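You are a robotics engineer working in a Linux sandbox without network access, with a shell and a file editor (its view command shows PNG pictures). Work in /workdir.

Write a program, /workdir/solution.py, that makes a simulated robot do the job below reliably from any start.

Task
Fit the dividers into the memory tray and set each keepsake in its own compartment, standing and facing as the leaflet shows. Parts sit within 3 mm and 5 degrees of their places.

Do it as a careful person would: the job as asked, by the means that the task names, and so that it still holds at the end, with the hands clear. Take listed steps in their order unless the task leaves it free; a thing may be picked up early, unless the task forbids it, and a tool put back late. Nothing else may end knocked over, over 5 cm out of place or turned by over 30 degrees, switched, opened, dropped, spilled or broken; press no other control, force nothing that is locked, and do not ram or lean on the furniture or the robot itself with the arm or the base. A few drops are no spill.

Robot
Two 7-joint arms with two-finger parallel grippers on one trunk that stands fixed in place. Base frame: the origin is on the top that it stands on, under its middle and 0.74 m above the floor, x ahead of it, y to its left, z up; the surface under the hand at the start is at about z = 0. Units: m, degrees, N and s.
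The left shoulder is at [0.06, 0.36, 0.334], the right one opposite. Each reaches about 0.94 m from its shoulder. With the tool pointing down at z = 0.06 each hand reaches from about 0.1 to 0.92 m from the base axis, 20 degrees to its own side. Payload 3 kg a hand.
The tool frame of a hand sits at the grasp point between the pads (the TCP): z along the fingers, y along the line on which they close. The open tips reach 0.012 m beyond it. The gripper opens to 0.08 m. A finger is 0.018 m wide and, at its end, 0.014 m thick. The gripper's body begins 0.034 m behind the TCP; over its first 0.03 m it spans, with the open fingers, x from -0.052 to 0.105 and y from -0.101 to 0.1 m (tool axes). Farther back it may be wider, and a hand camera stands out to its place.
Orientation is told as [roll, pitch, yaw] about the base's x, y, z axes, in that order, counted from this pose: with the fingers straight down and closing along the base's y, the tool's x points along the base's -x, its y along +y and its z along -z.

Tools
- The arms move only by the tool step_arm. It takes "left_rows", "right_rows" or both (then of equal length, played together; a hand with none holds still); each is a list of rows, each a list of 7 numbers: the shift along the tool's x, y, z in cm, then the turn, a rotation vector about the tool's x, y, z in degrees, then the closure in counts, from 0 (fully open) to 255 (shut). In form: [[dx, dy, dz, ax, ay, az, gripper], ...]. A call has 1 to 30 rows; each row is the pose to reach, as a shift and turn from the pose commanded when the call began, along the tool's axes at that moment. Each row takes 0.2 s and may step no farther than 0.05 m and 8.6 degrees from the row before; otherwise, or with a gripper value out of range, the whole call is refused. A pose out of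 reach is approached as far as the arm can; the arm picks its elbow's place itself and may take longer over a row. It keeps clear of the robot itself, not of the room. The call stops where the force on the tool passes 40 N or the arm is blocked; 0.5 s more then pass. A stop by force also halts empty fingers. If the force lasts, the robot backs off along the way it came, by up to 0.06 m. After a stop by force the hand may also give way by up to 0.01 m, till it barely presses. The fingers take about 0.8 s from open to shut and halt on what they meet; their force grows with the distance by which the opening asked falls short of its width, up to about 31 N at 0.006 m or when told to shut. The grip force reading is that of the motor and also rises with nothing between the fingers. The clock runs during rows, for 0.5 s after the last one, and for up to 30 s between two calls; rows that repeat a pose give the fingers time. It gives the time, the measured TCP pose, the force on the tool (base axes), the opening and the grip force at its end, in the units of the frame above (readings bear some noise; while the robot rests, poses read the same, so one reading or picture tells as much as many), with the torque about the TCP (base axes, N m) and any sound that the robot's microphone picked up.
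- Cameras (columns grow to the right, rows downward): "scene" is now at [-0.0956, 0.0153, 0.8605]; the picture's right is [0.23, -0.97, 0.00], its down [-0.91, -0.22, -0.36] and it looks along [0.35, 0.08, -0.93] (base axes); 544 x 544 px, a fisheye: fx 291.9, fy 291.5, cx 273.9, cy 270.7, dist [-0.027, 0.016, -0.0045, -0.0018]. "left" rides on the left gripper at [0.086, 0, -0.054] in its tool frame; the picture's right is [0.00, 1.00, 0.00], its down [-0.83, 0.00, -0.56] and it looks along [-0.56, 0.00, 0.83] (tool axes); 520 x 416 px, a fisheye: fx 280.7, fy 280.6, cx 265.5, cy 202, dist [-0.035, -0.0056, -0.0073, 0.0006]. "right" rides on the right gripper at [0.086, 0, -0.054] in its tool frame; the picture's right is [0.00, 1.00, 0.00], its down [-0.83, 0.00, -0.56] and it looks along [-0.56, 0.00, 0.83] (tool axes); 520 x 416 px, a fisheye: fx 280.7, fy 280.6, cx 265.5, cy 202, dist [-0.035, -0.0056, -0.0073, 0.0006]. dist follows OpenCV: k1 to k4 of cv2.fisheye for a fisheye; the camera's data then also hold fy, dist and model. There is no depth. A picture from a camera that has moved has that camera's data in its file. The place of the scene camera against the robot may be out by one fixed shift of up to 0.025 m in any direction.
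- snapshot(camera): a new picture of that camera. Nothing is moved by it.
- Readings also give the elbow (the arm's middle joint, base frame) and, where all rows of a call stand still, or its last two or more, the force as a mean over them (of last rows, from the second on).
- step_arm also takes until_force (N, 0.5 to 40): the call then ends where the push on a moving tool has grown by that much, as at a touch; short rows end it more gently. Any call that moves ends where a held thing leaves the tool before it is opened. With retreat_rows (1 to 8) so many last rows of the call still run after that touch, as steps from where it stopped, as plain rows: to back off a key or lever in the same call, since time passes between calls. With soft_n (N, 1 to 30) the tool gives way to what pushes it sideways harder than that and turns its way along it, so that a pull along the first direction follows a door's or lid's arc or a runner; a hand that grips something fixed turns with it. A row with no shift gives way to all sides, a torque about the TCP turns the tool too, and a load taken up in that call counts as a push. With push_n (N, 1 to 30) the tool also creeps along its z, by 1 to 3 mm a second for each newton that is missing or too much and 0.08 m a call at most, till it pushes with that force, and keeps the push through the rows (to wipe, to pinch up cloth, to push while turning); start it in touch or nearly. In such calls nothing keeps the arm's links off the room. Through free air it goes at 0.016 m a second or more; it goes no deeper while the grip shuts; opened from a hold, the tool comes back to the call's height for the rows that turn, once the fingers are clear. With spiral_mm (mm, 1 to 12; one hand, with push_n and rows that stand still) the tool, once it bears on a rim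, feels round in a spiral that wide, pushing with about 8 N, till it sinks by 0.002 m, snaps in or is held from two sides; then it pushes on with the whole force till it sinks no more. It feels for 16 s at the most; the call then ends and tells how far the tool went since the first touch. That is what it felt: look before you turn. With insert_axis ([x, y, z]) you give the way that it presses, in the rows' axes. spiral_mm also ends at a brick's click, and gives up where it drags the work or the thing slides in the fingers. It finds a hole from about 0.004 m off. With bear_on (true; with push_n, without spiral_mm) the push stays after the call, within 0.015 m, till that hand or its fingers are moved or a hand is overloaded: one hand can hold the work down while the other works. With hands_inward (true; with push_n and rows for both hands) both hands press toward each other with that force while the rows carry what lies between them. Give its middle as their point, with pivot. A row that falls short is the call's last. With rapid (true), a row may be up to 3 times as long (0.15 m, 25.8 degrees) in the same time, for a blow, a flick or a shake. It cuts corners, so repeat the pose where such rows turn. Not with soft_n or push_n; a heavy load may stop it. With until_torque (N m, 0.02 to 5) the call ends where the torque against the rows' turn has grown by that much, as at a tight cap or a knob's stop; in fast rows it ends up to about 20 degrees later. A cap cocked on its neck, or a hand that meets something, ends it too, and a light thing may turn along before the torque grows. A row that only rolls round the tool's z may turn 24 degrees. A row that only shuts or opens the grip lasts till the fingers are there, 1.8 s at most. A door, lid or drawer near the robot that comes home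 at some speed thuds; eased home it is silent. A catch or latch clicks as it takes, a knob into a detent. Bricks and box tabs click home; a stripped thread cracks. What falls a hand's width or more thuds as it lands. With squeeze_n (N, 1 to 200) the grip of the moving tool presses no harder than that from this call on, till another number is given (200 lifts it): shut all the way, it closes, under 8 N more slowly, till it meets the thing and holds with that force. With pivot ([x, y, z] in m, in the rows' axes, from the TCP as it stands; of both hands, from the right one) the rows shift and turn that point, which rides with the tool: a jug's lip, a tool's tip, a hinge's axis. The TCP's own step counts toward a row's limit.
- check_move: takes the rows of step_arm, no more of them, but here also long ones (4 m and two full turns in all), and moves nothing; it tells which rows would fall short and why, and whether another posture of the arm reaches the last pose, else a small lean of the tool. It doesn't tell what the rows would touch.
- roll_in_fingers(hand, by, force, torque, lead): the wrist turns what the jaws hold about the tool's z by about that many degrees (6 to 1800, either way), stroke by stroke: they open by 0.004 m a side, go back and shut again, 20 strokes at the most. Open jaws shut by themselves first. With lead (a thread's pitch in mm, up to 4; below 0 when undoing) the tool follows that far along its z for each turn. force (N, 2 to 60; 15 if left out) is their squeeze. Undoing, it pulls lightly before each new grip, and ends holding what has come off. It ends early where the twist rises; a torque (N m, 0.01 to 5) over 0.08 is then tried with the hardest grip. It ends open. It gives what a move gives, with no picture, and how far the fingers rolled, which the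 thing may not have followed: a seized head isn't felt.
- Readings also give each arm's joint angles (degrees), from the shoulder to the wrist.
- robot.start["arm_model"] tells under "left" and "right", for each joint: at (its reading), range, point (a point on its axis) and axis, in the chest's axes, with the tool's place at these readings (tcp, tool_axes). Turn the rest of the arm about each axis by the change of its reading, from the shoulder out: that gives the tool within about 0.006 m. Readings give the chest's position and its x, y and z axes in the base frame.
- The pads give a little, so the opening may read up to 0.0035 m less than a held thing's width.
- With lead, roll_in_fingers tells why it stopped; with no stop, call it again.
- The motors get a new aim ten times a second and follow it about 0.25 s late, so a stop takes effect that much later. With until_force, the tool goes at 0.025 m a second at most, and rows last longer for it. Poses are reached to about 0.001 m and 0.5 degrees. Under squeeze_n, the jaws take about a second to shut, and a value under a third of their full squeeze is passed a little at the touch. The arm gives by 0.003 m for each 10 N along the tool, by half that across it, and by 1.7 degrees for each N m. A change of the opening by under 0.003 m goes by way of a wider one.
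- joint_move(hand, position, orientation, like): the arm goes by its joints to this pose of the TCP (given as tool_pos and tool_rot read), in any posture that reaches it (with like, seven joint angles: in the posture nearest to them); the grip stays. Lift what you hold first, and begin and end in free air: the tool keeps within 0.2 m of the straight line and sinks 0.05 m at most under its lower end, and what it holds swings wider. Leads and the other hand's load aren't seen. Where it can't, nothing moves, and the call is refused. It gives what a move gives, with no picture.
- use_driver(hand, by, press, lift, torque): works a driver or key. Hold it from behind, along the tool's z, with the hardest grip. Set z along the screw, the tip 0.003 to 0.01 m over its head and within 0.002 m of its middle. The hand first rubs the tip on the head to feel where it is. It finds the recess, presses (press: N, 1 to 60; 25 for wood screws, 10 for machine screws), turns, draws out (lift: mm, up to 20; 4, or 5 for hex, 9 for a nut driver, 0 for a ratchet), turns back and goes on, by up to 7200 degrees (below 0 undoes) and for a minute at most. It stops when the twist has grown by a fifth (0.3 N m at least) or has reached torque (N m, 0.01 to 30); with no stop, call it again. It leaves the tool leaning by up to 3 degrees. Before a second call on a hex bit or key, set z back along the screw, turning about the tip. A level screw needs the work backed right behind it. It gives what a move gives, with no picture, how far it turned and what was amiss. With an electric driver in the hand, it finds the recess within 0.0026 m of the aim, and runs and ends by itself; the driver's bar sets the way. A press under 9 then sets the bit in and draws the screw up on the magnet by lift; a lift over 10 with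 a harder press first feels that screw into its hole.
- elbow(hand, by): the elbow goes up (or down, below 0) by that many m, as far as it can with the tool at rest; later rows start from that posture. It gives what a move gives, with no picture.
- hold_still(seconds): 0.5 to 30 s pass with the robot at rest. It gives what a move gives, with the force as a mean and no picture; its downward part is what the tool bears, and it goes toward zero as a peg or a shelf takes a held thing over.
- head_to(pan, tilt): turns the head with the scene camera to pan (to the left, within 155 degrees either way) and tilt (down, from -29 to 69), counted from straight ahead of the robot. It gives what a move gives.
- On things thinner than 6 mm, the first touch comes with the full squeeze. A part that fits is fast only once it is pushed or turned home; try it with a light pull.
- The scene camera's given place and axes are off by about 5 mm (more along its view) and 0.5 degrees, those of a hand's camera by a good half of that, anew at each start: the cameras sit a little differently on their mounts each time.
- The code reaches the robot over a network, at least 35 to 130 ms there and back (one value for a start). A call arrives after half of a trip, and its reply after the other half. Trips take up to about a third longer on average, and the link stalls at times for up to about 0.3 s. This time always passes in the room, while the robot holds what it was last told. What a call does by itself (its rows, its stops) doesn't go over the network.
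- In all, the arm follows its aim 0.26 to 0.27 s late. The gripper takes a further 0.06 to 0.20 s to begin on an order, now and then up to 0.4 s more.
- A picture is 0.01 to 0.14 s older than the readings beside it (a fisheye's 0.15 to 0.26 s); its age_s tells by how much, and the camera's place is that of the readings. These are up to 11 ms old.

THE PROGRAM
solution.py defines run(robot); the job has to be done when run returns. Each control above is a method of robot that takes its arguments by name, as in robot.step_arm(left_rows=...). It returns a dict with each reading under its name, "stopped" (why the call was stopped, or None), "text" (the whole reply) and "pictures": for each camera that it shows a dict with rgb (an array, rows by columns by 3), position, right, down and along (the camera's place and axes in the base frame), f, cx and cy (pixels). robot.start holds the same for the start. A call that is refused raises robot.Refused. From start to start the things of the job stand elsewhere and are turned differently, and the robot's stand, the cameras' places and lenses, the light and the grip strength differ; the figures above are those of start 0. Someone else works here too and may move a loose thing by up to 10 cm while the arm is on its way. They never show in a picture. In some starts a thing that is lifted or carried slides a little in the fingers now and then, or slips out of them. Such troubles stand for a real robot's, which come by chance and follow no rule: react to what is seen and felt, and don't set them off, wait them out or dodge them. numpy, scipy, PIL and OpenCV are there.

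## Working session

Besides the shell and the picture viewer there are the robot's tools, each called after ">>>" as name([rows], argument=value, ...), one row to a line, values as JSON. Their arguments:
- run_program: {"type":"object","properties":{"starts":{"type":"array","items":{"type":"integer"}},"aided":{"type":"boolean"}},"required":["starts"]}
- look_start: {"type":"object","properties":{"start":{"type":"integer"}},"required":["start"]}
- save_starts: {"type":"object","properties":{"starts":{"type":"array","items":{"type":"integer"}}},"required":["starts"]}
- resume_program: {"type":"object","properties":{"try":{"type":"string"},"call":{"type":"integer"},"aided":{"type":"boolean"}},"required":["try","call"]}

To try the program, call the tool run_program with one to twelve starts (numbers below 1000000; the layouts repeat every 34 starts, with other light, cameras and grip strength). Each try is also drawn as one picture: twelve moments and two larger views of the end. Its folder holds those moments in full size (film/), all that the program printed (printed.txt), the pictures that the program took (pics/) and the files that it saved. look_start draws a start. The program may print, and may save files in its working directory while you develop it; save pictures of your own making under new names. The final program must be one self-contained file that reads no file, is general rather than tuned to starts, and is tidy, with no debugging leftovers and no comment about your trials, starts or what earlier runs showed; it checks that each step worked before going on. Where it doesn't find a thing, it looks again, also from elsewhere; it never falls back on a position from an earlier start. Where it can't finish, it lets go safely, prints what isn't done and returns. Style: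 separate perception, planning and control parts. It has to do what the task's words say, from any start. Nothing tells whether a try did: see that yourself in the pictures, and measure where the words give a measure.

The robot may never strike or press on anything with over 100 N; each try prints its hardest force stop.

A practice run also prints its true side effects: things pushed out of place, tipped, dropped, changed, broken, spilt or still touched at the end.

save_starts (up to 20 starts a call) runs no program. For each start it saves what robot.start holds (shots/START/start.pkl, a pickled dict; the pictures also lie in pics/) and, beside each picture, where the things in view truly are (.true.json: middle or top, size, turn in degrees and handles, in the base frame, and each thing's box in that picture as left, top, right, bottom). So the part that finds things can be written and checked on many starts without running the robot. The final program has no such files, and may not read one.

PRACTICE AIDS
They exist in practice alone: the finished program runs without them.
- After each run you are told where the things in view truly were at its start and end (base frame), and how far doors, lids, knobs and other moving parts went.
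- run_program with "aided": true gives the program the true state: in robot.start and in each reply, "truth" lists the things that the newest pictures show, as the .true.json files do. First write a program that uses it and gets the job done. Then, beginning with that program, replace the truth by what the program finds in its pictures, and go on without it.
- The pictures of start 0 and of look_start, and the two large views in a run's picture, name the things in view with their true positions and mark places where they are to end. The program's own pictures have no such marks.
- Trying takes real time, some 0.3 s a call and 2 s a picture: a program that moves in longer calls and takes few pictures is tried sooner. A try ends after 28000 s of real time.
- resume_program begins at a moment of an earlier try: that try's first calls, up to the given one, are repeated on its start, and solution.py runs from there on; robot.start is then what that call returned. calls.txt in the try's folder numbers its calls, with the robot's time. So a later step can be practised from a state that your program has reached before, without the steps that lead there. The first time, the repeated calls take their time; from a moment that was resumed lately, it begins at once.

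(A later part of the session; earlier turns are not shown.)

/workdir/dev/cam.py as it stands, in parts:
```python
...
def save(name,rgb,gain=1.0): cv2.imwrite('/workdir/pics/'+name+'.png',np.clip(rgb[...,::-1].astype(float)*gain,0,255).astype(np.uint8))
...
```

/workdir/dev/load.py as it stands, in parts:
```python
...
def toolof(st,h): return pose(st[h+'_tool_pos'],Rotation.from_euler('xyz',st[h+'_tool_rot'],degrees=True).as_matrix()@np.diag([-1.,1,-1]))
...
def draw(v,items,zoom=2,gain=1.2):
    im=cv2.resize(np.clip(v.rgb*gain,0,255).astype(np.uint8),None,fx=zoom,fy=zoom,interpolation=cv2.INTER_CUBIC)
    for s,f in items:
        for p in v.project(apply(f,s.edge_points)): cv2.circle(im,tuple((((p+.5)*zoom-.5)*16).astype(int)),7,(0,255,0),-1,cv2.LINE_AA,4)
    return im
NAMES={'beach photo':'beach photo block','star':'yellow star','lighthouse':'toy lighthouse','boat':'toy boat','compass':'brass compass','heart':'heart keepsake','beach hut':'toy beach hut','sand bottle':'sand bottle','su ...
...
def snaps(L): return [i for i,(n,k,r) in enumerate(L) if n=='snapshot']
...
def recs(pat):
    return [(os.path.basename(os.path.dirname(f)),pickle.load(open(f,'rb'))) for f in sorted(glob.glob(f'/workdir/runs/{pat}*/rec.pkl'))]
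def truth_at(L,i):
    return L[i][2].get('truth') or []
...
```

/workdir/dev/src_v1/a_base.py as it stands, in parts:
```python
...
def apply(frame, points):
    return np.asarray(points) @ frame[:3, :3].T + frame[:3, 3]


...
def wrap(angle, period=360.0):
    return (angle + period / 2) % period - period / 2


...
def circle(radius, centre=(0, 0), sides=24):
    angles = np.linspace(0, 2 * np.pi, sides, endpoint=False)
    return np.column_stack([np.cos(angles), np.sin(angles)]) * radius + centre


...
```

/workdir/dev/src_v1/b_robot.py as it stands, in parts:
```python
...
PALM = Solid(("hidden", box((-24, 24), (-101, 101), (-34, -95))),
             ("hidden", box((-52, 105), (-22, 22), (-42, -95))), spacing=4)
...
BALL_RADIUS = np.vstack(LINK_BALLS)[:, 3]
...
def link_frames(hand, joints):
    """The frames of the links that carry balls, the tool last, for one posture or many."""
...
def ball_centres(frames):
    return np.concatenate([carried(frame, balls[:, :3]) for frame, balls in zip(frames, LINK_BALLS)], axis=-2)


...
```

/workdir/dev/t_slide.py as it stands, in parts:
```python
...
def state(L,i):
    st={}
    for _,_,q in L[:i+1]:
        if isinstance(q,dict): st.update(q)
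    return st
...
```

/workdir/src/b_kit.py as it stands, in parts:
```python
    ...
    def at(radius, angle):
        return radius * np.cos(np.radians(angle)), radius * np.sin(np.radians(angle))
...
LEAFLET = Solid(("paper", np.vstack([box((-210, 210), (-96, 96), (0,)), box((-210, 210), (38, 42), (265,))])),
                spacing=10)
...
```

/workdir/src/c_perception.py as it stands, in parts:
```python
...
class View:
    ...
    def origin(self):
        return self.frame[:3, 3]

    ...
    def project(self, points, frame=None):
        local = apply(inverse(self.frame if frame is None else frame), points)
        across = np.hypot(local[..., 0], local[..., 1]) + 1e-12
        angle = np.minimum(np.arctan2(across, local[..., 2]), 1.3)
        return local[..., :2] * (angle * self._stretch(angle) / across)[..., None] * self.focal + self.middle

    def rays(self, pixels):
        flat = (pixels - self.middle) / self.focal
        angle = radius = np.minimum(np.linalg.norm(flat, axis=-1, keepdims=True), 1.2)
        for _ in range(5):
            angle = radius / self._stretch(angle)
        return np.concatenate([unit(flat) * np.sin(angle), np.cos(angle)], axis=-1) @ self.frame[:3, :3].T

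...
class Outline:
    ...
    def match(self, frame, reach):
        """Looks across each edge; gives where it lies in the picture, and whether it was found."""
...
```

```bash
cd /workdir; sed 's/  */ /g' runs/016_start5/notes.txt | cut -c1-150 | head -120
```

```text
[22] left 4 calibrated 0.94 [0.3569 0.2176] -89.91 [ 2.8106 2.9841 -3.3076] [-0.1589 0.0043 0.1191]
[37] right 4 calibrated 0.92 [0.3569 0.2174] -89.91 [-0.5917 -0.3514 -0.9819] [-0.1272 0.127 0.0498]
[37] long divider left 8.5 True Grip(width=4, tips=10.5, angle=0, x=-93, y=0, cost=5) 0
[43] see long divider [492.2 508.7 6. ] 88.7 c3.1 v1.00 e0.98
[46] see long divider [492.1 508.4 6. ] 88.7 c2.5 v0.68 e0.99
[50] gripped 0.0033 4 [ 1. -0.4 0.6]
[56] tray [357.5 217. ] -89.89 0.94
[56] held [-0. -0. 0.3] [ 0. -0.1 0. ] 0.92 0.93
[59] tray [357.1 216.8] -89.99 0.88
[59] held [-0.1 -0. 0.3] [-0. 0.1 0. ] 0.97 0.95
[61] over [ 0.8 -0.2 28.3 0.7 0.1 36.3] [ 0.2 -0.3 -0.1] [ 0.02 -0. 0. ]
[62] in [ 0.3 -0.4 21.2 0.2 -0.4 29.2] [0.6 1.5 0.6] [ 0.01 0.02 -0.02]
[64] over [-0.5 -0.2 19.5 -0.6 0.1 27.5] [ 0.5 -0. 0. ] [ 0.01 0.02 -0.01]
[65] in [ 0.5 -0. 20.4 0.5 0.8 20.5] [-0.2 -0.2 -0.7] [0.03 0.06 0. ]
[66] stop: stopped in row 16 (left hand): the force on the tool changed by as much as was asked; the commanded pose now l
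[67] home [-0.1 -0. -0.8 -0.1 0.8 -0.7] [-0.5 0.3 0.5] [ 0.01 0.05 -0.02]
[68] released 0.0067
[73] tray [356.7 217.4] -89.8 0.92
[73] error [-0. 2.5 -3.7] [ 0. -0.2 0.1] 0.74
[73] long divider left 9.3 True Grip(width=4, tips=10.5, angle=0, x=93, y=0, cost=6) 0
[77] see long divider [449.9 517.1 6. ] 88.8 c2.9 v0.57 e0.96
[80] see long divider [449.7 521.3 6. ] 88.78 c3.3 v0.52 e0.90
[84] gripped 0.0032 4 [ 1.1 -1. -0. ]
[91] tray [356.9 217.2] -89.72 0.94
[91] held [-0. 0. 0.2] [-0. -0. 0.] 0.68 0.64 0.64 0.64
[94] tray [356.4 217.6] -89.66 0.93
[94] held [-0.1 -0. 0.3] [-0. -0. 0.] 0.67 0.65 0.73 0.65
[96] over [ 1.9 -0.6 28.8 1.8 -0.4 37. ] [-0.2 -0.6 -1.1] [-0.02 0.03 0.02]
[97] in [ 1.9 -0.2 23. 1.8 -0.4 29.3] [ 0.1 -0. 1.4] [ 0.06 0.23 -0.06]
[100] tray [356.5 217.5] -89.71 0.95
[100] held [-0. -0. 0.4] [-0. -0.1 0. ] 0.68 0.67 0.6 0.67
[102] over [ 1.4 0.6 28.1 1.2 -1.2 36.5] [-0.2 0.2 0.6] [-0.06 0. 0. ]
[103] in [ 0.5 1.9 22.2 0.4 -0.2 29.2] [0.4 0.3 0.7] [-0.01 0.14 0.01]
[106] tray [356.6 217.5] -89.66 0.92
[106] held [-0.1 0. 0.3] [-0. -0.2 0. ] 0.68 0.63 0.64 0.63
[108] over [ 1.4 -1.1 27.6 1.3 -0.8 36.2] [ 0.2 -0.2 -0.3] [ 0.03 -0.05 -0.02]
[109] in [ 0.9 -0.3 21.4 0.8 -0. 28.7] [ 0.1 -0.5 0.1] [ 0.01 0.24 -0.01]
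[112] tray [356.6 217.4] -89.7 0.94
[112] held [-0.1 0. 0.2] [-0. -0.2 0. ] 0.68 0.61 0.61 0.61
[114] over [ 1.6 2.1 28.9 1.6 -0.1 34.7] [1.5 1.4 0. ] [-0. -0.03 -0.03]
[115] in [ 1.6 0.8 21.7 1.5 -1. 27. ] [ 0.3 0.3 -0.4] [-0.03 -0.01 -0.01]
[117] over [-0.4 1.8 20.2 -0.5 0. 27.3] [ 1. -0. 0.9] [0. 0.03 0.02]
[118] in [ 0.9 2.7 19.3 0.9 0.9 20.7] [-0.7 0.3 -0.4] [-0.01 -0.02 0. ]
[119] stop: stopped in row 16 (left hand): the force on the tool changed by as much as was asked; the commanded pose now l
[120] home [-0.3 2.6 1.3 -0.3 0.8 1.4] [0.3 0.6 0.3] [-0.01 0.12 -0.05]
[121] released 0.0071
[126] tray [356.9 217.5] -89.8 0.86
[126] error [-1.7 0.1 7.9] [0. 5.3 0.1] 0.83
[126] short divider left 9.2 False Grip(width=np.float64(53.03932187463521), tips=10.5, angle=15, x=np.float64(-57.8467875173176), y=np.float64(-15.49
[130] see short divider [323.9 512.6 6. ] 88.61 c2.6 v0.88 e0.94
[133] see short divider [324.2 512.5 6. ] 88.6 c2.5 v0.84 e0.98
[137] gripped 0.0033 53.03932187463521 [ 0.3 -0.3 -0.4]
[138] SETBACK Setback the fingers didn't close on it
[139] short divider left 8.2 True Grip(width=4, tips=10.5, angle=0, x=-62, y=0, cost=3) 15
[142] see short divider [352.3 516.3 6. ] 88.27 c0.0 v0.69 e0.45
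[142] SETBACK Setback it isn't where it was
[184] joint_move refused [ 21.1 37.9 47.9 109.5 -26.1 61.2 -35.5] [ 29. 68. 73. 88. -67. 75. -69.]
[185] travel: the left arm didn't get where it was sent
[187] joint_move refused [ 26.1 74.7 83.5 82.2 -86.7 84.6 -48.8] [ 29. 68. 73. 88. -67. 75. -69.]
[188] travel: the left arm didn't get where it was sent
[190] joint_move refused [ 28.2 69.9 75. 75.7 -62.7 74.2 -67.5] [ 29. 68. 73. 88. -67. 75. -69.]
[191] travel: the left arm didn't get where it was sent
[191] GIVEUP short divider the left arm didn't get where it was sent
[191] short divider left 9.7 False Grip(width=np.float64(98.46410161513774), tips=10.5, angle=30, x=np.float64(-46.5), y=np.float64(-26.84678751731759
[197] see short divider [392.8 531.9 6. ] 88.48 c1.0 v1.00 e0.42
[197] SETBACK Setback it isn't where it was
[239] joint_move refused [ 21.4 37.8 47.8 109.4 -26.2 61.6 -35.3] [ 29. 68. 73. 88. -67. 75. -69.]
[240] travel: the left arm didn't get where it was sent
[242] joint_move refused [ 26.2 74.8 83.5 81.9 -86.6 84.3 -49.2] [ 29. 68. 73. 88. -67. 75. -69.]
[243] travel: the left arm didn't get where it was sent
[245] joint_move refused [ 28.3 69.9 75. 75.3 -62.5 74.4 -67.5] [ 29. 68. 73. 88. -67. 75. -69.]
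[246] travel: the left arm didn't get where it was sent
[246] GIVEUP short divider the left arm didn't get where it was sent
[246] short divider left 9.7 False Grip(width=np.float64(4.0), tips=10.5, angle=0, x=np.float64(70.0), y=np.float64(0.0), cost=6.0) 0
[252] see short divider [394.1 528.1 6. ] 90.19 c0.7 v0.77 e0.29
[252] SETBACK Setback it isn't where it was
[294] joint_move refused [ 21.3 37.9 47.9 109.4 -25.9 61.5 -35.6] [ 29. 68. 73. 88. -67. 75. -69.]
[295] travel: the left arm didn't get where it was sent
[297] joint_move refused [ 26.2 76.5 85.1 81.8 -87.9 85.7 -49. ] [ 29. 68. 73. 88. -67. 75. -69.]
[298] travel: the left arm didn't get where it was sent
[300] joint_move refused [ 21. 80.8 86. 87.8 -76.8 81.1 -52.2] [ 29. 68. 73. 88. -67. 75. -69.]
[301] travel: the left arm didn't get where it was sent
[301] GIVEUP short divider the left arm didn't get where it was sent
[301] beach photo right 6.7 True Grip(width=34, tips=7, angle=0, x=0, y=0, cost=0) 0
[309] see beach photo [611.7 24.3 -0. ] 55.31 c3.6 v1.00 e0.87
[312] see beach photo [612. 25.1 0. ] 55.42 c3.4 v1.00 e0.80
[316] gripped 0.0333 34 [ 0.2 -0.5 -0.5]
[317] ref [-0.4 0. -0. ] -0.3
[324] tray [356.7 217.3] -89.83 0.91
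[324] held [-0.1 0.1 0.1] [ 0. -0. -0.1] 0.87 0.87
[327] tray [357. 216.8] -89.86 0.78
[327] held [-0.1 0.1 0. ] [-0. -0. -0.2] 0.85 0.85
[330] tray [357.1 216.9] -89.89 0.67
[330] held [-0.1 0. 0. ] [-0. 0. -0.2] 0.81 0.81
[332] down 0.0175 False [ 0.3 0.9 17.3]
[333] released 0.0382
[336] tray [356.7 217.4] -89.85 0.91
[336] error [-0.8 0.9 0. ] [ 0. 0. -0.] 0.9
[336] star right 2.2 True Grip(width=35, tips=6.5, angle=180, x=0, y=2.5, cost=0) 0
[341] see star [ 458.3 -191.6 0. ] 60.8 c3.4 v1.00 e0.87
[344] see star [ 458.2 -191.1 0. ] 61.28 c3.4 v1.00 e0.78
[348] gripped 0.0353 35 [0.6 0.7 0.5]
[349] ref [ 0.1 -0.5 -0. ] -0.1
[355] tray [356.6 217.5] -89.79 0.9
[355] held [-0.6 0.1 0.2] [-0. 0. -0.1] 0.81 0.83
[358] tray [356.2 217.2] -89.83 0.79
[358] held [-0.6 0.1 0.2] [-0. 0.7 0. ] 0.79 0.79
[361] tray [356.3 216.9] -89.85 0.8
[361] held [-2.7 -0.1 1.5] [-0. -1.1 -0.1] 0.75 0.87
[363] stop: stopped in row 7 (right hand): the force on the tool changed by as much as was asked; the commanded pose now l
[364] down 0.0 True [-0.5 -0.1 -1.6]
[365] released 0.0395
[368] tray [356.7 217.4] -89.82 0.9
[368] error [1.6 2.3 0. ] [ 0. 0. -0.3] 0.86
[368] lighthouse right 1.8 True Grip(width=22, tips=16, angle=0, x=0, y=0, cost=0) 0
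[371] see lighthouse [307.1 33.9 0. ] -1.0 c3.9 v1.00 e0.81
[374] see lighthouse [306.6 34.4 0. ] -0.15 c3.8 v1.00 e0.76
[378] gripped 0.0213 22 [ 0.4 0.3 -0.3]
[379] ref [-0.3 0.2 -0. ] -0.2
[384] tray [356.6 217.5] -89.77 0.92
```

```bash
cd /workdir; for s in 0 1 5; do echo == $s; sed 's/  */ /g;s/np.float64//g;s/Grip(width=/G(/' runs/016_start$s/notes.txt | grep -vE "^\[[0-9]+\] (tray|held|see|over|in|ref|gripped|released|home|joint_move|travel: the left arm didn|stop: stopped in row [0-9]+ \(\w+ hand\): the force on the tool changed)|divider" | cut -c1-140; done
```

```text
== 0
[23] left 4 calibrated 0.94 [0.3223 0.1256] -89.77 [-1.4346 0.7429 4.8681] [0.1017 0.1248 0.0206]
[38] right 4 calibrated 0.92 [0.3218 0.1257] -89.72 [-0.7958 -3.1131 -3.2762] [-0.2254 0.1135 -0.3765]
[108] SETBACK Setback it doesn't find its slots
[168] stop: stopped (right hand): the force on the tool passed its limit at 83 N (the readings are from after the stop); t
[168] travel: the right arm didn't get where it was sent
[169] stop: stopped (right hand): the force on the tool passed its limit at 46 N (the readings are from after the stop); t
[169] travel: the right arm didn't get where it was sent
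[170] stop: stopped (right hand): the force on the tool passed its limit at 49 N (the readings are from after the stop); t
[170] travel: the right arm didn't get where it was sent
[206] error [ 0.7 -0.2 -3.2] [-0. -2.2 0. ] 0.62
[221] SETBACK Setback the fingers didn't close on it
[225] SETBACK Setback it isn't where it was
[281] stop: stopped (right hand): the force on the tool passed its limit at 43 N (the readings are from after the stop); t
[281] travel: the right arm didn't get where it was sent
[282] stop: stopped (right hand): the force on the tool passed its limit at 57 N (the readings are from after the stop); t
[282] travel: the right arm didn't get where it was sent
[283] stop: stopped (right hand): the force on the tool passed its limit at 47 N (the readings are from after the stop); t
[283] travel: the right arm didn't get where it was sent
[284] stop: stopped (right hand): the force on the tool passed its limit at 40 N (the readings are from after the stop); t
[284] travel: the right arm didn't get where it was sent
[285] stop: stopped (right hand): the force on the tool passed its limit at 40 N (the readings are from after the stop); t
[285] travel: the right arm didn't get where it was sent
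[286] stop: stopped (right hand): the force on the tool passed its limit at 40 N (the readings are from after the stop); t
[286] travel: the right arm didn't get where it was sent
[286] SETBACK Setback the right arm didn't get where it was sent
[287] stop: stopped (right hand): the force on the tool passed its limit at 40 N (the readings are from after the stop); t
[287] travel: the right arm didn't get where it was sent
[288] stop: stopped (right hand): the force on the tool passed its limit at 44 N (the readings are from after the stop); t
[288] travel: the right arm didn't get where it was sent
[292] SETBACK Setback it isn't where it was
[348] stop: stopped (right hand): the force on the tool passed its limit at 58 N (the readings are from after the stop); t
[348] travel: the right arm didn't get where it was sent
[349] stop: stopped (right hand): the force on the tool passed its limit at 61 N (the readings are from after the stop); t
[349] travel: the right arm didn't get where it was sent
[350] stop: stopped (right hand): the force on the tool passed its limit at 49 N (the readings are from after the stop); t
[350] travel: the right arm didn't get where it was sent
[356] SETBACK Setback it isn't where it was
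[411] stop: stopped (right hand): the force on the tool passed its limit at 40 N (the readings are from after the stop); t
[411] travel: the right arm didn't get where it was sent
[412] stop: stopped (right hand): the force on the tool passed its limit at 52 N (the readings are from after the stop); t
[412] travel: the right arm didn't get where it was sent
[413] stop: stopped (right hand): the force on the tool passed its limit at 60 N (the readings are from after the stop); t
[413] travel: the right arm didn't get where it was sent
[413] beach photo left 7.2 True G(44, tips=7, angle=90, x=0, y=0, cost=0.5) 0
[419] SETBACK Setback it isn't where it was
[423] beach photo right 5.5 True G(34, tips=7, angle=0, x=0, y=0, cost=0) 0
[447] SETBACK Setback it met something on the way down
[457] beach photo left 7.5 False G((34.0), tips=7, angle=0, x=(8.0), y=(0.0), cost=1.0) 20
[461] SETBACK Setback it isn't where it was
[465] beach photo left 7.4 False G((34.0), tips=7, angle=0, x=(8.0), y=(0.0), cost=1.0) 20
[469] SETBACK Setback it isn't where it was
[473] beach photo left 7.3 False G((34.0), tips=7, angle=0, x=(8.0), y=(0.0), cost=1.0) 20
[477] SETBACK Setback it isn't where it was
[478] star right 1.8 True G(35, tips=6.5, angle=0, x=0, y=2.5, cost=0) 0
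[506] down 0.0 False [ 0. -0.3 -2.1]
[510] error [-2. 3.3 0. ] [0. 0. 0.5] 0.82
[510] lighthouse right 1.7 True G(22, tips=16, angle=0, x=0, y=0, cost=0) 0
[513] SETBACK Setback it isn't where it was
[513] lighthouse right 1.7 True G(22, tips=16, angle=0, x=0, y=0, cost=0) 0
[539] down 0.0 True [ 0.3 0.5 -0.3]
[543] error [2.8 0.5 0. ] [ 0. 0. -0.] 0.67
[543] boat left 7.7 True G(12, tips=14.5, angle=0, x=0, y=0, cost=0) 0
[574] down 0.0 False [ 0.7 0.3 -0.4]
[578] error [ 0.3 -0.5 0. ] [0. 0. 2.] 0.87
[578] compass right 2.6 True G(36, tips=6.5, angle=0, x=0, y=0, cost=0) 0
[591] SETBACK Setback the fingers met something on the way down
[592] compass right 2.6 True G(36, tips=6.5, angle=0, x=0, y=0, cost=0) 0
[601] SETBACK Setback the fingers met something on the way down
[602] compass right 2.6 True G(36, tips=6.5, angle=0, x=0, y=0, cost=0) 0
[611] SETBACK Setback the fingers met something on the way down
[612] compass right 2.6 True G(36, tips=6.5, angle=0, x=0, y=0, cost=0) 0
[638] down 0.0 True [ 0.2 -0.2 0.2]
[642] error [-0.3 1.8 0. ] [0. 0. 0.3] 0.62
[642] pail left 3.0 False G(33, tips=15, angle=0, x=0, y=0, cost=0) 0
[671] down 0.0 True [-1.3 0.2 -0.1]
[674] heart right 7.5 False G((33.3814087656484), tips=6.5, angle=221, x=(-9.31131270557338), y=(-1.4788004712286469), cost=1.0) 50
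[680] SETBACK Setback it has been moved
[681] heart left 8.6 False G((38.0), tips=6.5, angle=90, x=(4.898587196589413e-16), y=(15.0), cost=2.0) 50
[709] down 0.0 True [-0.1 0. -0.1]
[712] heart right 3.0 True G(33, tips=6.5, angle=221, x=-3.3, y=3.8, cost=0) 0
[737] SETBACK Setback it met something on the way down
[792] stop: stopped (right hand): the force on the tool passed its limit at 40 N (the readings are from after the stop); t
[792] travel: the right arm didn't get where it was sent
[793] stop: stopped (right hand): the force on the tool passed its limit at 62 N (the readings are from after the stop); t
[793] travel: the right arm didn't get where it was sent
[794] stop: stopped (right hand): the force on the tool passed its limit at 40 N (the readings are from after the stop); t
[794] travel: the right arm didn't get where it was sent
[794] GIVEUP heart the right arm didn't get where it was sent
[794] beach hut left 3.3 True G(28, tips=19, angle=0, x=0, y=0, cost=0) 0
[821] down 0.0055 False [ 0. -0.7 5.1]
[825] error [-0.6 -0.9 0. ] [0. 0. 0.5] 0.95
[825] sand bottle right 2.4 True G(24.6, tips=9, angle=0, x=0, y=0, cost=0) 0
[855] down 0.0 True [-0.1 -0. -0.3]
[859] error [ 0.6 -0.1 0. ] [ 0. 0. -0.] 0.79
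[859] sunset photo left 8.8 True G(34, tips=7, angle=90, x=0, y=0, cost=0) 15
[865] SETBACK Setback it has been moved
[866] sunset photo left 10.8 True G(34, tips=7, angle=90, x=0, y=0, cost=0) 15
[898] down 0.0 True [-0.1 1.4 1.3]
[902] error [-1.2 4.1 0. ] [ 0. 0. -0.1] 0.88
[902] pail right 3.0 True G(33, tips=15, angle=0, x=0, y=0, cost=0) 0
[930] down 0.0 True [ 0.4 -0.2 -1.5]
[934] error [-0.1 2.1 0. ] [0. 0. 0.] 0.66
== 1
[24] left 4 calibrated 0.92 [0.3517 0.2423] -1.16 [-1.9771 -0.9671 -5.3986] [-0.1222 -0.0737 -0.0181]
[41] right 4 calibrated 0.87 [0.3516 0.2424] -1.36 [ 3.7391 2.0447 -2.004 ] [-0.014 -0.0102 -0.0816]
[78] error [-0.2 0.7 0.5] [ 0. -0. 0.] 0.89
[110] error [0.6 0.6 0.6] [ 0. -0.3 0. ] 0.91
[122] SETBACK Setback the fingers didn't close on it
[127] SETBACK Setback it isn't where it was
[202] stop: stopped (left hand): the force on the tool passed its limit at 50 N (the readings are from after the stop); th
[203] stop: stopped (left hand): the force on the tool passed its limit at 40 N (the readings are from after the stop); th
[204] stop: stopped (left hand): the force on the tool passed its limit at 40 N (the readings are from after the stop); th
[208] SETBACK Setback it isn't where it was
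[283] stop: stopped (left hand): the force on the tool passed its limit at 86 N (the readings are from after the stop); th
[284] stop: stopped (left hand): the force on the tool passed its limit at 42 N (the readings are from after the stop); th
[285] stop: stopped (left hand): the force on the tool passed its limit at 40 N (the readings are from after the stop); th
[292] SETBACK Setback it isn't where it was
[369] stop: stopped (left hand): the force on the tool passed its limit at 77 N (the readings are from after the stop); th
[370] stop: stopped (left hand): the force on the tool passed its limit at 40 N (the readings are from after the stop); th
[371] stop: stopped (left hand): the force on the tool passed its limit at 40 N (the readings are from after the stop); th
[371] sunset photo left 5.4 False G((44.0), tips=7, angle=0, x=(8.0), y=(0.0), cost=1.5) 0
[375] SETBACK Setback it isn't where it was
[376] sand bottle left 4.0 False G((24.6), tips=9, angle=0, x=(8.0), y=(0.0), cost=1.0) 0
[379] SETBACK Setback it isn't where it was
[380] sunset photo left 7.2 False G((55.105117766515306), tips=7, angle=150, x=(-6.92820323027551), y=(3.9999999999999996), cost=3.5) 0
[383] SETBACK Setback it isn't where it was
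[384] sunset photo left 6.3 False G((51.300583890204706), tips=7, angle=15, x=(7.7274066103125465), y=(2.070552360820166), cost=2.5) 0
[387] SETBACK Setback it isn't where it was
[388] sand bottle left 6.4 False G((24.6), tips=9, angle=15, x=(7.7274066103125465), y=(2.070552360820165), cost=2.0) 0
[391] SETBACK Setback it isn't where it was
[392] star right 2.6 True G(35, tips=6.5, angle=180, x=0, y=2.5, cost=0) 0
[398] SETBACK Setback it isn't where it was
[402] star right 3.2 True G(35, tips=6.5, angle=180, x=0, y=2.5, cost=0) 0
[429] down 0.0 False [ 0.2 0.4 -1.2]
[433] error [ 1.7 -1.6 0. ] [ 0. 0. -0.] 0.77
[433] lighthouse left 2.9 True G(22, tips=16, angle=0, x=0, y=0, cost=0) 0
[463] down 0.0 True [ 0.4 0.2 -0.6]
[467] error [0.3 1. 0. ] [0. 0. 0.] 0.74
[467] boat right 2.1 True G(12, tips=14.5, angle=0, x=0, y=0, cost=0) 0
[493] down 0.0 False [-0.2 -0.5 -0.4]
[497] error [-1.3 0.3 0. ] [0. 0. 3.] 0.75
[497] compass right 1.7 True G(36, tips=6.5, angle=0, x=0, y=0, cost=0) 0
[521] down 0.0 True [ 0.3 0. -0.6]
[525] error [ 0.2 -0.6 0. ] [ 0. 0. -0.] 0.78
[525] heart right 2.8 True G(38, tips=6.5, angle=90, x=0, y=7, cost=1) 0
[550] down 0.0 True [-0.5 -1. 0.2]
[554] error [-1.7 -0.6 0. ] [ 0. 0. -1.1] 0.87
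[554] beach hut right 2.8 True G(28, tips=19, angle=0, x=0, y=0, cost=0) 0
[576] down 0.0068 False [-0.3 0.1 6.9]
[580] error [ 4.3 -0.1 0. ] [0. 0. 0.5] 0.98
[580] sand bottle left 9.9 True G(24.6, tips=9, angle=0, x=0, y=0, cost=0) 15
[587] SETBACK Setback it isn't where it was
[588] sand bottle left 4.6 False G((24.6), tips=9, angle=-15, x=(-2.298774904674523e-16), y=(-8.579144739409624e-16), cost=1.0) 0
[591] SETBACK Setback it isn't where it was
[592] sand bottle left 8.6 True G(24.6, tips=9, angle=0, x=0, y=0, cost=0) 0
[595] SETBACK Setback it isn't where it was
[596] sand bottle left 8.6 True G(24.6, tips=9, angle=0, x=0, y=0, cost=0) 0
[599] SETBACK Setback it isn't where it was
[600] sand bottle left 8.5 True G(24.6, tips=9, angle=0, x=0, y=0, cost=0) 0
[603] SETBACK Setback it isn't where it was
[604] sunset photo right 2.9 True G(34, tips=7, angle=90, x=0, y=0, cost=0) 0
[610] SETBACK Setback it has been moved
[611] sunset photo right 4.2 True G(34, tips=7, angle=270, x=0, y=0, cost=0) 0
[635] down 0.0 True [ 0.1 -0.1 -0.3]
[639] error [-0.5 0.4 0. ] [ 0. 0. -0.3] 0.89
[639] pail left 5.2 True G(33, tips=15, angle=0, x=0, y=0, cost=0) 0
[668] down 0.0 True [-1.1 0.2 -1.6]
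[672] error [0.6 4.3 0. ] [ 0. 0. -0.] 0.79
== 5
[22] left 4 calibrated 0.94 [0.3569 0.2176] -89.91 [ 2.8106 2.9841 -3.3076] [-0.1589 0.0043 0.1191]
[37] right 4 calibrated 0.92 [0.3569 0.2174] -89.91 [-0.5917 -0.3514 -0.9819] [-0.1272 0.127 0.0498]
[73] error [-0. 2.5 -3.7] [ 0. -0.2 0.1] 0.74
[126] error [-1.7 0.1 7.9] [0. 5.3 0.1] 0.83
[138] SETBACK Setback the fingers didn't close on it
[142] SETBACK Setback it isn't where it was
[197] SETBACK Setback it isn't where it was
[252] SETBACK Setback it isn't where it was
[301] beach photo right 6.7 True G(34, tips=7, angle=0, x=0, y=0, cost=0) 0
[332] down 0.0175 False [ 0.3 0.9 17.3]
[336] error [-0.8 0.9 0. ] [ 0. 0. -0.] 0.9
[336] star right 2.2 True G(35, tips=6.5, angle=180, x=0, y=2.5, cost=0) 0
[364] down 0.0 True [-0.5 -0.1 -1.6]
[368] error [1.6 2.3 0. ] [ 0. 0. -0.3] 0.86
[368] lighthouse right 1.8 True G(22, tips=16, angle=0, x=0, y=0, cost=0) 0
[393] down 0.0 False [ 0.1 0.5 -0.7]
[397] error [1.3 0.7 0. ] [ 0. 0. -0.] 0.77
[397] boat right 1.6 True G(12, tips=14.5, angle=0, x=0, y=0, cost=0) 0
[424] down 0.0 True [ 0.6 -0.2 -0.3]
[428] error [ 0.4 -0.3 0. ] [0. 0. 0.5] 0.86
[428] compass right 2.1 True G(36, tips=6.5, angle=0, x=0, y=0, cost=0) 0
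[456] down 0.0 True [-0.2 -0.3 -0.1]
[460] error [-0.4 0.2 0. ] [ 0. 0. -0.3] 0.72
[460] heart right 6.0 True G(38, tips=6.5, angle=270, x=0, y=7, cost=1) 15
[465] SETBACK Setback the arm can't reach there
[466] heart left 13.3 True G(38, tips=6.5, angle=270, x=0, y=7, cost=1) 15
[475] SETBACK Setback the arm can't reach there
[476] heart right 11.1 False G((34.68960784034515), tips=6.5, angle=210, x=(-1.5276923788646695), y=(3.646040818529369), cost=4.0) 20
[484] SETBACK Setback the arm can't reach there
[485] heart left 17.0 False G((34.68960784034515), tips=6.5, angle=210, x=(-1.5276923788646695), y=(3.646040818529369), cost=4.0) 20
[493] SETBACK Setback the arm can't reach there
[494] GIVEUP heart no hand can get at it
[494] beach hut right 4.7 True G(30, tips=12, angle=90, x=0, y=0, cost=1) 0
[522] down 0.0128 False [-0.7 0.2 12.8]
[526] error [-0.3 -2.5 -0. ] [ 0. 0. -0.6] 0.84
[526] sand bottle right 2.2 True G(24.6, tips=9, angle=0, x=0, y=0, cost=0) 0
[547] SETBACK Setback it met something on the way down
[557] sand bottle left 9.0 True G(24.6, tips=9, angle=0, x=0, y=0, cost=0) 0
[561] SETBACK Setback it isn't where it was
[562] sand bottle left 8.7 True G(24.6, tips=9, angle=0, x=0, y=0, cost=0) 0
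[565] SETBACK Setback it isn't where it was
[566] sand bottle left 8.7 True G(24.6, tips=9, angle=0, x=0, y=0, cost=0) 30
[569] SETBACK Setback it isn't where it was
[570] sand bottle left 8.8 True G(24.6, tips=9, angle=0, x=0, y=0, cost=0) 0
[573] SETBACK Setback it isn't where it was
[574] sunset photo left 8.0 True G(34, tips=7, angle=270, x=0, y=0, cost=0) 15
[599] SETBACK Setback it met something on the way down
[607] sunset photo left 10.8 True G(44, tips=7, angle=180, x=0, y=0, cost=0.5) 15
[611] SETBACK Setback it isn't where it was
[615] sunset photo left 10.8 True G(44, tips=7, angle=180, x=0, y=0, cost=0.5) 15
[619] SETBACK Setback it isn't where it was
[623] sunset photo left 10.9 True G(44, tips=7, angle=180, x=0, y=0, cost=0.5) 15
[627] SETBACK Setback it isn't where it was
[631] sunset photo left 10.9 True G(44, tips=7, angle=180, x=0, y=0, cost=0.5) 15
[635] SETBACK Setback it isn't where it was
[636] pail right 1.9 True G(33, tips=15, angle=0, x=0, y=0, cost=0) 0
[660] SETBACK Setback it met something on the way down
[720] GIVEUP pail the left arm didn't get where it was sent
```

```bash
cd /workdir; python - <<'E'
exec(open('/workdir/dev/t_slide.py').read().split("if __name__")[0])
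for n,L in recs('016'):
    sc=at(L,snaps(L)[12])[0]; print(n,sc.table.low.round(2),sc.table.high.round(2))
    last=-9
    for i,(c,k,r) in enumerate(L):
        if isinstance(r,dict) and r.get('stopped') and 'its limit' in r['stopped']:
            h='left' if 'left hand' in r['stopped'] else 'right'
            if i-last>1: print(i,c,r['stopped'][:70][-12:],r[h+'_tool_pos'],r[h+'_tool_rot'],r[h+'_joint angles'],r[h+'_elbow'],'from',state(L,i-1)[h+'_tool_pos'],'to',np.round(k.get('position',0),2),r[h+'_force'])
            last=i
L=recs('016_start0')[0][1]; print(L[168][2]['stopped'])
E
```

```text
016_start0 [-0.05 -0.51] [0.78 0.73]
168 joint_move it at 83 N ( [0.7067, -0.2078, 0.4658] [-1.8, 0.7, 107.0] [11.4, 19.3, 2.5, 73.3, -1.5, 85.5, -93.1] [0.2352, -0.3201, 0.6075] from [0.5786, -0.2913, 0.607] to [ 0.74 -0.18  0.41] [-1.3, -0.6, 0.1]
281 joint_move it at 43 N ( [0.7051, -0.2065, 0.4672] [0.5, 0.7, 106.1] [13.3, 21.2, 0.4, 69.7, -0.8, 89.5, -92.4] [0.2442, -0.3166, 0.5982] from [0.5791, -0.2902, 0.6068] to [ 0.74 -0.18  0.41] [-4.1, -1.6, -0.2]
348 joint_move it at 58 N ( [0.7053, -0.2063, 0.4659] [0.2, 0.7, 106.3] [13.2, 21.0, 0.6, 70.4, -0.9, 88.8, -92.5] [0.2442, -0.3168, 0.6006] from [0.5786, -0.2895, 0.6069] to [ 0.74 -0.18  0.41] [-2.7, -0.6, 0.4]
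411 joint_move it at 40 N ( [0.7055, -0.2078, 0.4698] [-0.2, 0.5, 105.3] [13.1, 20.7, 0.4, 70.2, -0.7, 88.8, -91.8] [0.2451, -0.3172, 0.5987] from [0.5786, -0.2903, 0.6067] to [ 0.74 -0.18  0.41] [-1.3, 0.5, 1.1]
792 joint_move it at 40 N ( [0.7051, -0.2066, 0.4685] [0.0, 0.6, 106.2] [11.5, 20.8, 2.7, 70.3, -1.5, 88.9, -92.1] [0.2453, -0.3177, 0.5984] from [0.5783, -0.2895, 0.6055] to [ 0.74 -0.18  0.41] [-0.9, -0.7, 1.3]
016_start1 [-0.04 -0.41] [0.78 0.83]
202 joint_move t at 50 N (t [0.7608, 0.5413, 0.472] [31.8, -12.3, -50.3] [-9.4, 11.7, -5.0, 95.1, -4.2, 39.8, -58.3] [0.2014, 0.3918, 0.6284] from [0.7301, 0.5798, 0.5382] to [0.8  0.46 0.35] [-2.9, -1.1, -1.5]
283 joint_move t at 86 N (t [0.7607, 0.5447, 0.471] [32.7, -12.3, -52.2] [-10.1, 11.5, -4.7, 95.9, -3.1, 38.1, -61.1] [0.2002, 0.3908, 0.6254] from [0.731, 0.58, 0.5381] to [0.8  0.46 0.35] [-2.3, -0.3, 0.3]
369 joint_move t at 77 N (t [0.7616, 0.5375, 0.4683] [33.3, -12.4, -52.1] [-9.1, 11.2, -5.0, 97.0, -4.2, 36.8, -59.5] [0.1997, 0.392, 0.6274] from [0.7314, 0.5787, 0.5379] to [0.8  0.46 0.35] [-9.8, -5.9, -0.7]
016_start5 [-0.05 -0.41] [0.78 0.83]
stopped (right hand): the force on the tool passed its limit at 83 N (the readings are from after the stop); the commanded pose is now the measured one
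```

View /workdir/runs/016_start0/film.png

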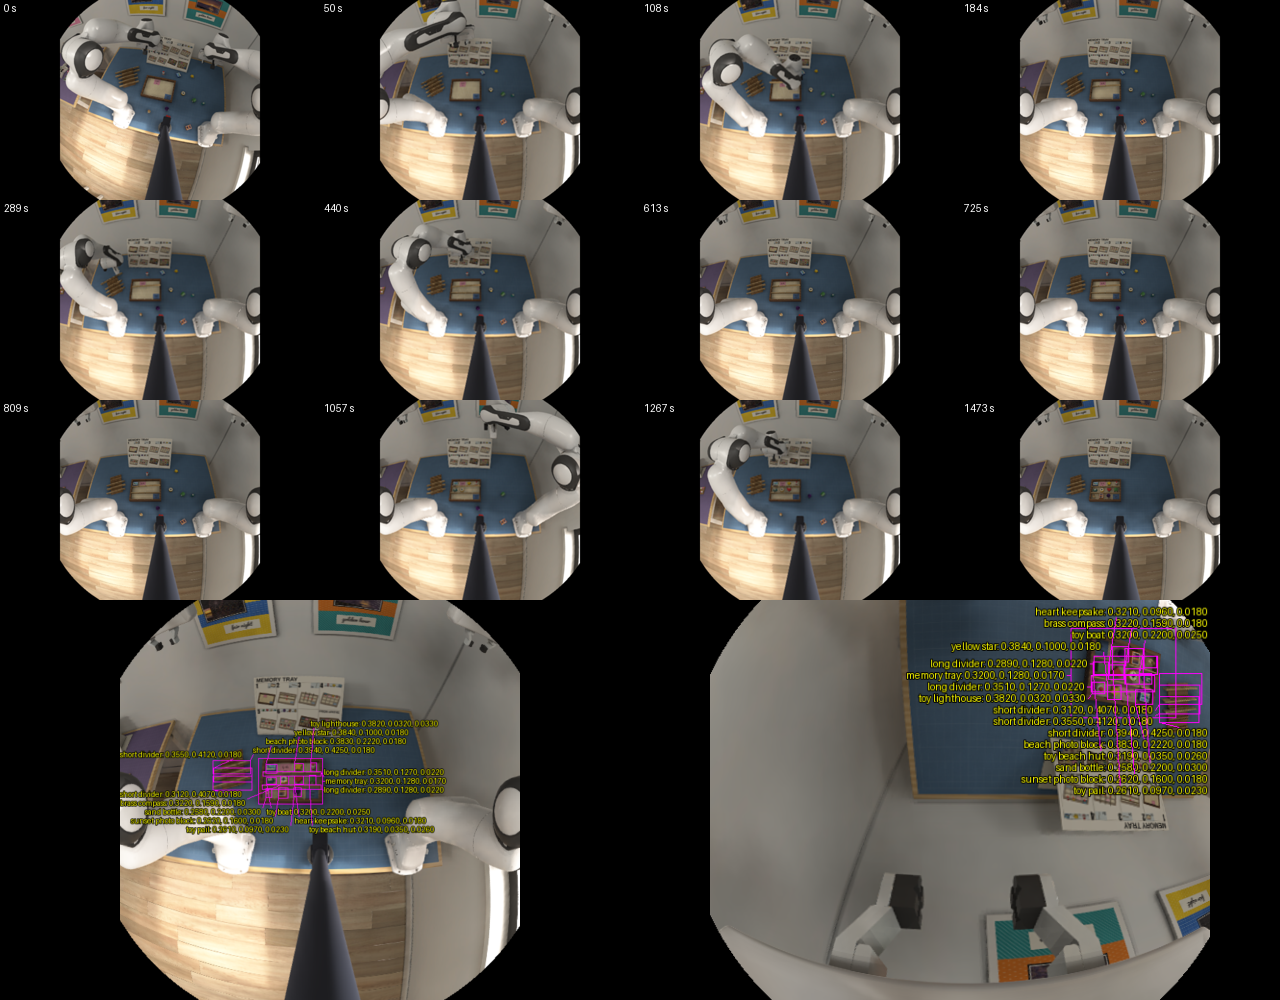

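```bash
cd /workdir; cat dev/t_wall.py; python - <<'E'
exec(open('/workdir/dev/t_slide.py').read().split("if __name__")[0])
ims=[]
for n,i,h in (('016_start0',168,'right'),('016_start0',281,'right'),('016_start1',202,'left')):
    L=recs(n)[0][1]; r=L[i][2]; T=toolof(r,h)
    P=apply(T,PALM.corners); print(P[P[:,0].argmax()].round(3))
    c=ball_centres(link_frames(h,r[h+'_joint angles'])); k=(c[:,0]+BALL_RADIUS).argmax(); print(c[k].round(3),BALL_RADIUS[k])
    S=[s for s in snaps(L) if s<i][-1]; sc,v=at(L,S); print(S,v.origin.round(2))
    sc,v=at(L,snaps(L)[0]); 
    im=draw(v,[(PALM,T),(LEAFLET,sc.leaflet.pose if sc.leaflet.pose is not None else at(L,S)[0].leaflet.pose)],2)
    for x in (0.78,0.8,0.85,0.92):
        for p in v.project(np.array([(x,y,0) for y in np.arange(-0.6,0.9,0.02)])): cv2.circle(im,tuple((p*2).astype(int)),1,(255,0,0),-1)
    ims.append(im[:500])
save('m',np.vstack([ims[0],ims[2]]))
E
```

```text
exec(open('/workdir/dev/load.py').read())
from cam import Cam
ims=[]
for s in (0,3,7,12):
    st=pickle.load(open(f'shots/{s}/start.pkl','rb'))
    p=st['pictures']['scene']; v=View(p,Camera(),Table(),NOB); T=measure_table([v]); print(s,T.low,T.high,p['position'])
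    c=Cam(p)
    im=c.rect([0.1,0,-0.74],[0,-1,0],[-1,0,0],2.8,2.0,0.005).copy()
    for y in np.arange(-1.2,1.3,0.2):
        u=int((1.4-y)/0.005); cv2.line(im,(u,390),(u,400),(255,0,0),1); cv2.putText(im,f'{y:.1f}',(u-14,385),0,0.35,(255,0,0))
    u=int((1.4-T.low[1])/0.005); cv2.line(im,(u,0),(u,400),(0,255,0),1)
    ims.append(im)
save('m',tile(ims,2),1.2)
[ 0.809 -0.201  0.503]
[ 0.779 -0.186  0.531] 0.03
164 [0.5  0.21 0.2 ]
[ 0.809 -0.2    0.562]
[ 0.78  -0.184  0.529] 0.03
277 [0.5  0.21 0.2 ]
[0.817 0.58  0.557]
[0.774 0.578 0.563] 0.03
200 [0.44 0.4  0.21]
```

View /workdir/pics/m.png

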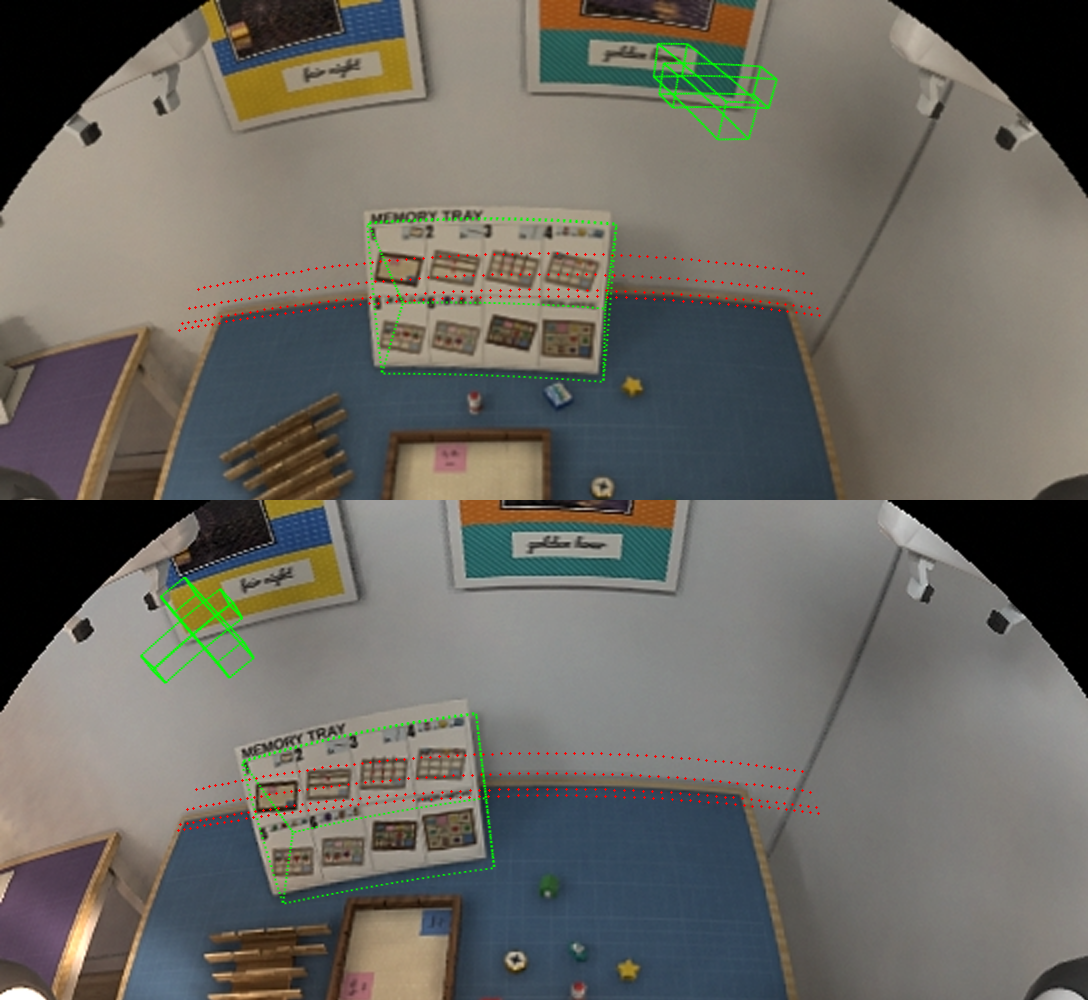

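```bash
cd /workdir; python - <<'E'
exec(open('/workdir/dev/t_slide.py').read().split("if __name__")[0])
for n,px in (('016_start0',[(890,200),(830,325)]),('016_start1',[(818,250),(778,350)])):
    L=recs(n)[0][1]; sc,v=at(L,snaps(L)[0]); sc2,v2=at(L,snaps(L)[12]); 
    sc2,v2=at(L,[s for s in snaps(L) if L[s][1]['camera']=='scene'][1]); v.camera=v2.camera
    r=v.rays(np.array(px)/2.); print(n,sc2.table.low,sc2.table.high,v.origin+r*((0.81-v.origin[0])/r[:,:1]))
import re
for n,L in recs('016'):
    lines=open(f'runs/{n}/notes.txt').read().split('\n')
    for a,b in zip(lines,lines[1:]):
        m=re.match(r'\[(\d+)\]   see (.*?) \[(.*?)\] (\S+) (.*)',a)
        if m and 'SETBACK' in b and 'divider' not in a:
            i=int(m[1]); T=truth_at(L,i); p=np.array(m[3].split(),float)/1000
            t=min(T,key=lambda t:np.linalg.norm(np.array(t['centre'][:2])-p[:2])); own=[t for t in T if t['name']==NAMES[m[2]]]
            print(n[4:],i,m[2],m[5],b[-18:],'| nearest',t['name'],round(np.linalg.norm(np.array(t['centre'][:2])-p[:2])*1000),t['foot_top_z'],t['tilt'],round(wrap(float(m[4])-t['yaw'])))
E
```

```text
016_start0 [-0.0506 -0.5085] [0.7786 0.7347] [[ 0.81   -0.6531  0.3165]
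 [ 0.81   -0.6662 -0.069 ]]
016_start1 [-0.0418 -0.4096] [0.7801 0.8318] [[ 0.81   -0.5613  0.1356]
 [ 0.81   -0.5782 -0.2013]]
start0 419 beach photo c-2.5 v1.00 e0.13 isn't where it was | nearest heart keepsake 96 [0.0, 0.016] 0 -173
start0 461 beach photo c-0.2 v1.00 e0.17 isn't where it was | nearest short divider 78 [0.006, 0.03] 0 0
start0 469 beach photo c-0.4 v1.00 e0.37 isn't where it was | nearest short divider 79 [0.006, 0.03] 0 0
start0 477 beach photo c-0.2 v1.00 e0.23 isn't where it was | nearest short divider 78 [0.006, 0.03] 0 0
start0 513 lighthouse c-3.8 v1.00 e0.18 isn't where it was | nearest yellow star 72 [0.01, 0.026] 0 -25
start0 680 heart c4.3 v1.00 e0.85  it has been moved | nearest heart keepsake 1 [0.0, 0.016] 0 -1
start0 865 sunset photo c3.4 v1.00 e0.95  it has been moved | nearest sunset photo block 2 [0.0, 0.017] 0 1
start1 375 sunset photo c0.6 v0.95 e0.20 isn't where it was | nearest short divider 54 [0.006, 0.03] 7 136
start1 379 sand bottle c3.5 v0.92 e0.34 isn't where it was | nearest short divider 51 [0.006, 0.03] 7 74
start1 383 sunset photo c1.6 v0.92 e0.20 isn't where it was | nearest short divider 64 [0.006, 0.03] 7 0
start1 387 sunset photo c1.0 v0.91 e0.34 isn't where it was | nearest short divider 53 [0.006, 0.03] 7 0
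start1 391 sand bottle c3.3 v0.91 e0.32 isn't where it was | nearest short divider 47 [0.006, 0.03] 7 111
start1 398 star c0.6 v1.00 e0.39 isn't where it was | nearest sunset photo block 8 [0.0, 0.017] 0 -129
start1 587 sand bottle c3.8 v1.00 e0.40 isn't where it was | nearest short divider 59 [0.006, 0.03] 7 62
start1 591 sand bottle c2.2 v1.00 e0.39 isn't where it was | nearest short divider 57 [0.006, 0.03] 7 103
start1 595 sand bottle c2.2 v1.00 e0.37 isn't where it was | nearest short divider 58 [0.006, 0.03] 7 71
start1 599 sand bottle c2.3 v1.00 e0.30 isn't where it was | nearest short divider 59 [0.006, 0.03] 7 83
start1 603 sand bottle c2.3 v1.00 e0.34 isn't where it was | nearest short divider 59 [0.006, 0.03] 7 80
start1 610 sunset photo c4.0 v1.00 e0.91  it has been moved | nearest sunset photo block 1 [0.0, 0.017] 0 0
start5 464 heart c3.5 v0.98 e0.91  can't reach there | nearest heart keepsake 1 [0.0, 0.016] 0 0
start5 474 heart c3.5 v0.98 e0.98  can't reach there | nearest heart keepsake 1 [0.0, 0.016] 0 0
start5 483 heart c1.6 v1.00 e0.85  can't reach there | nearest heart keepsake 0 [0.0, 0.016] 0 0
start5 492 heart c1.9 v1.00 e0.84  can't reach there | nearest heart keepsake 1 [0.0, 0.016] 0 0
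start5 561 sand bottle c1.9 v1.00 e0.43 isn't where it was | nearest short divider 56 [0.006, 0.03] 9 79
start5 565 sand bottle c3.0 v1.00 e0.36 isn't where it was | nearest short divider 78 [0.006, 0.03] 9 74
start5 569 sand bottle c4.4 v1.00 e0.38 isn't where it was | nearest short divider 56 [0.006, 0.03] 9 107
start5 573 sand bottle c2.4 v1.00 e0.33 isn't where it was | nearest short divider 69 [0.006, 0.03] 9 82
start5 611 sunset photo c1.0 v0.97 e0.22 isn't where it was | nearest short divider 52 [0.006, 0.03] 9 -24
start5 619 sunset photo c0.9 v0.98 e0.26 isn't where it was | nearest short divider 51 [0.006, 0.03] 9 -8
start5 627 sunset photo c0.9 v0.97 e0.23 isn't where it was | nearest short divider 51 [0.006, 0.03] 9 -25
start5 635 sunset photo c0.9 v0.97 e0.28 isn't where it was | nearest short divider 52 [0.006, 0.03] 9 -24
```

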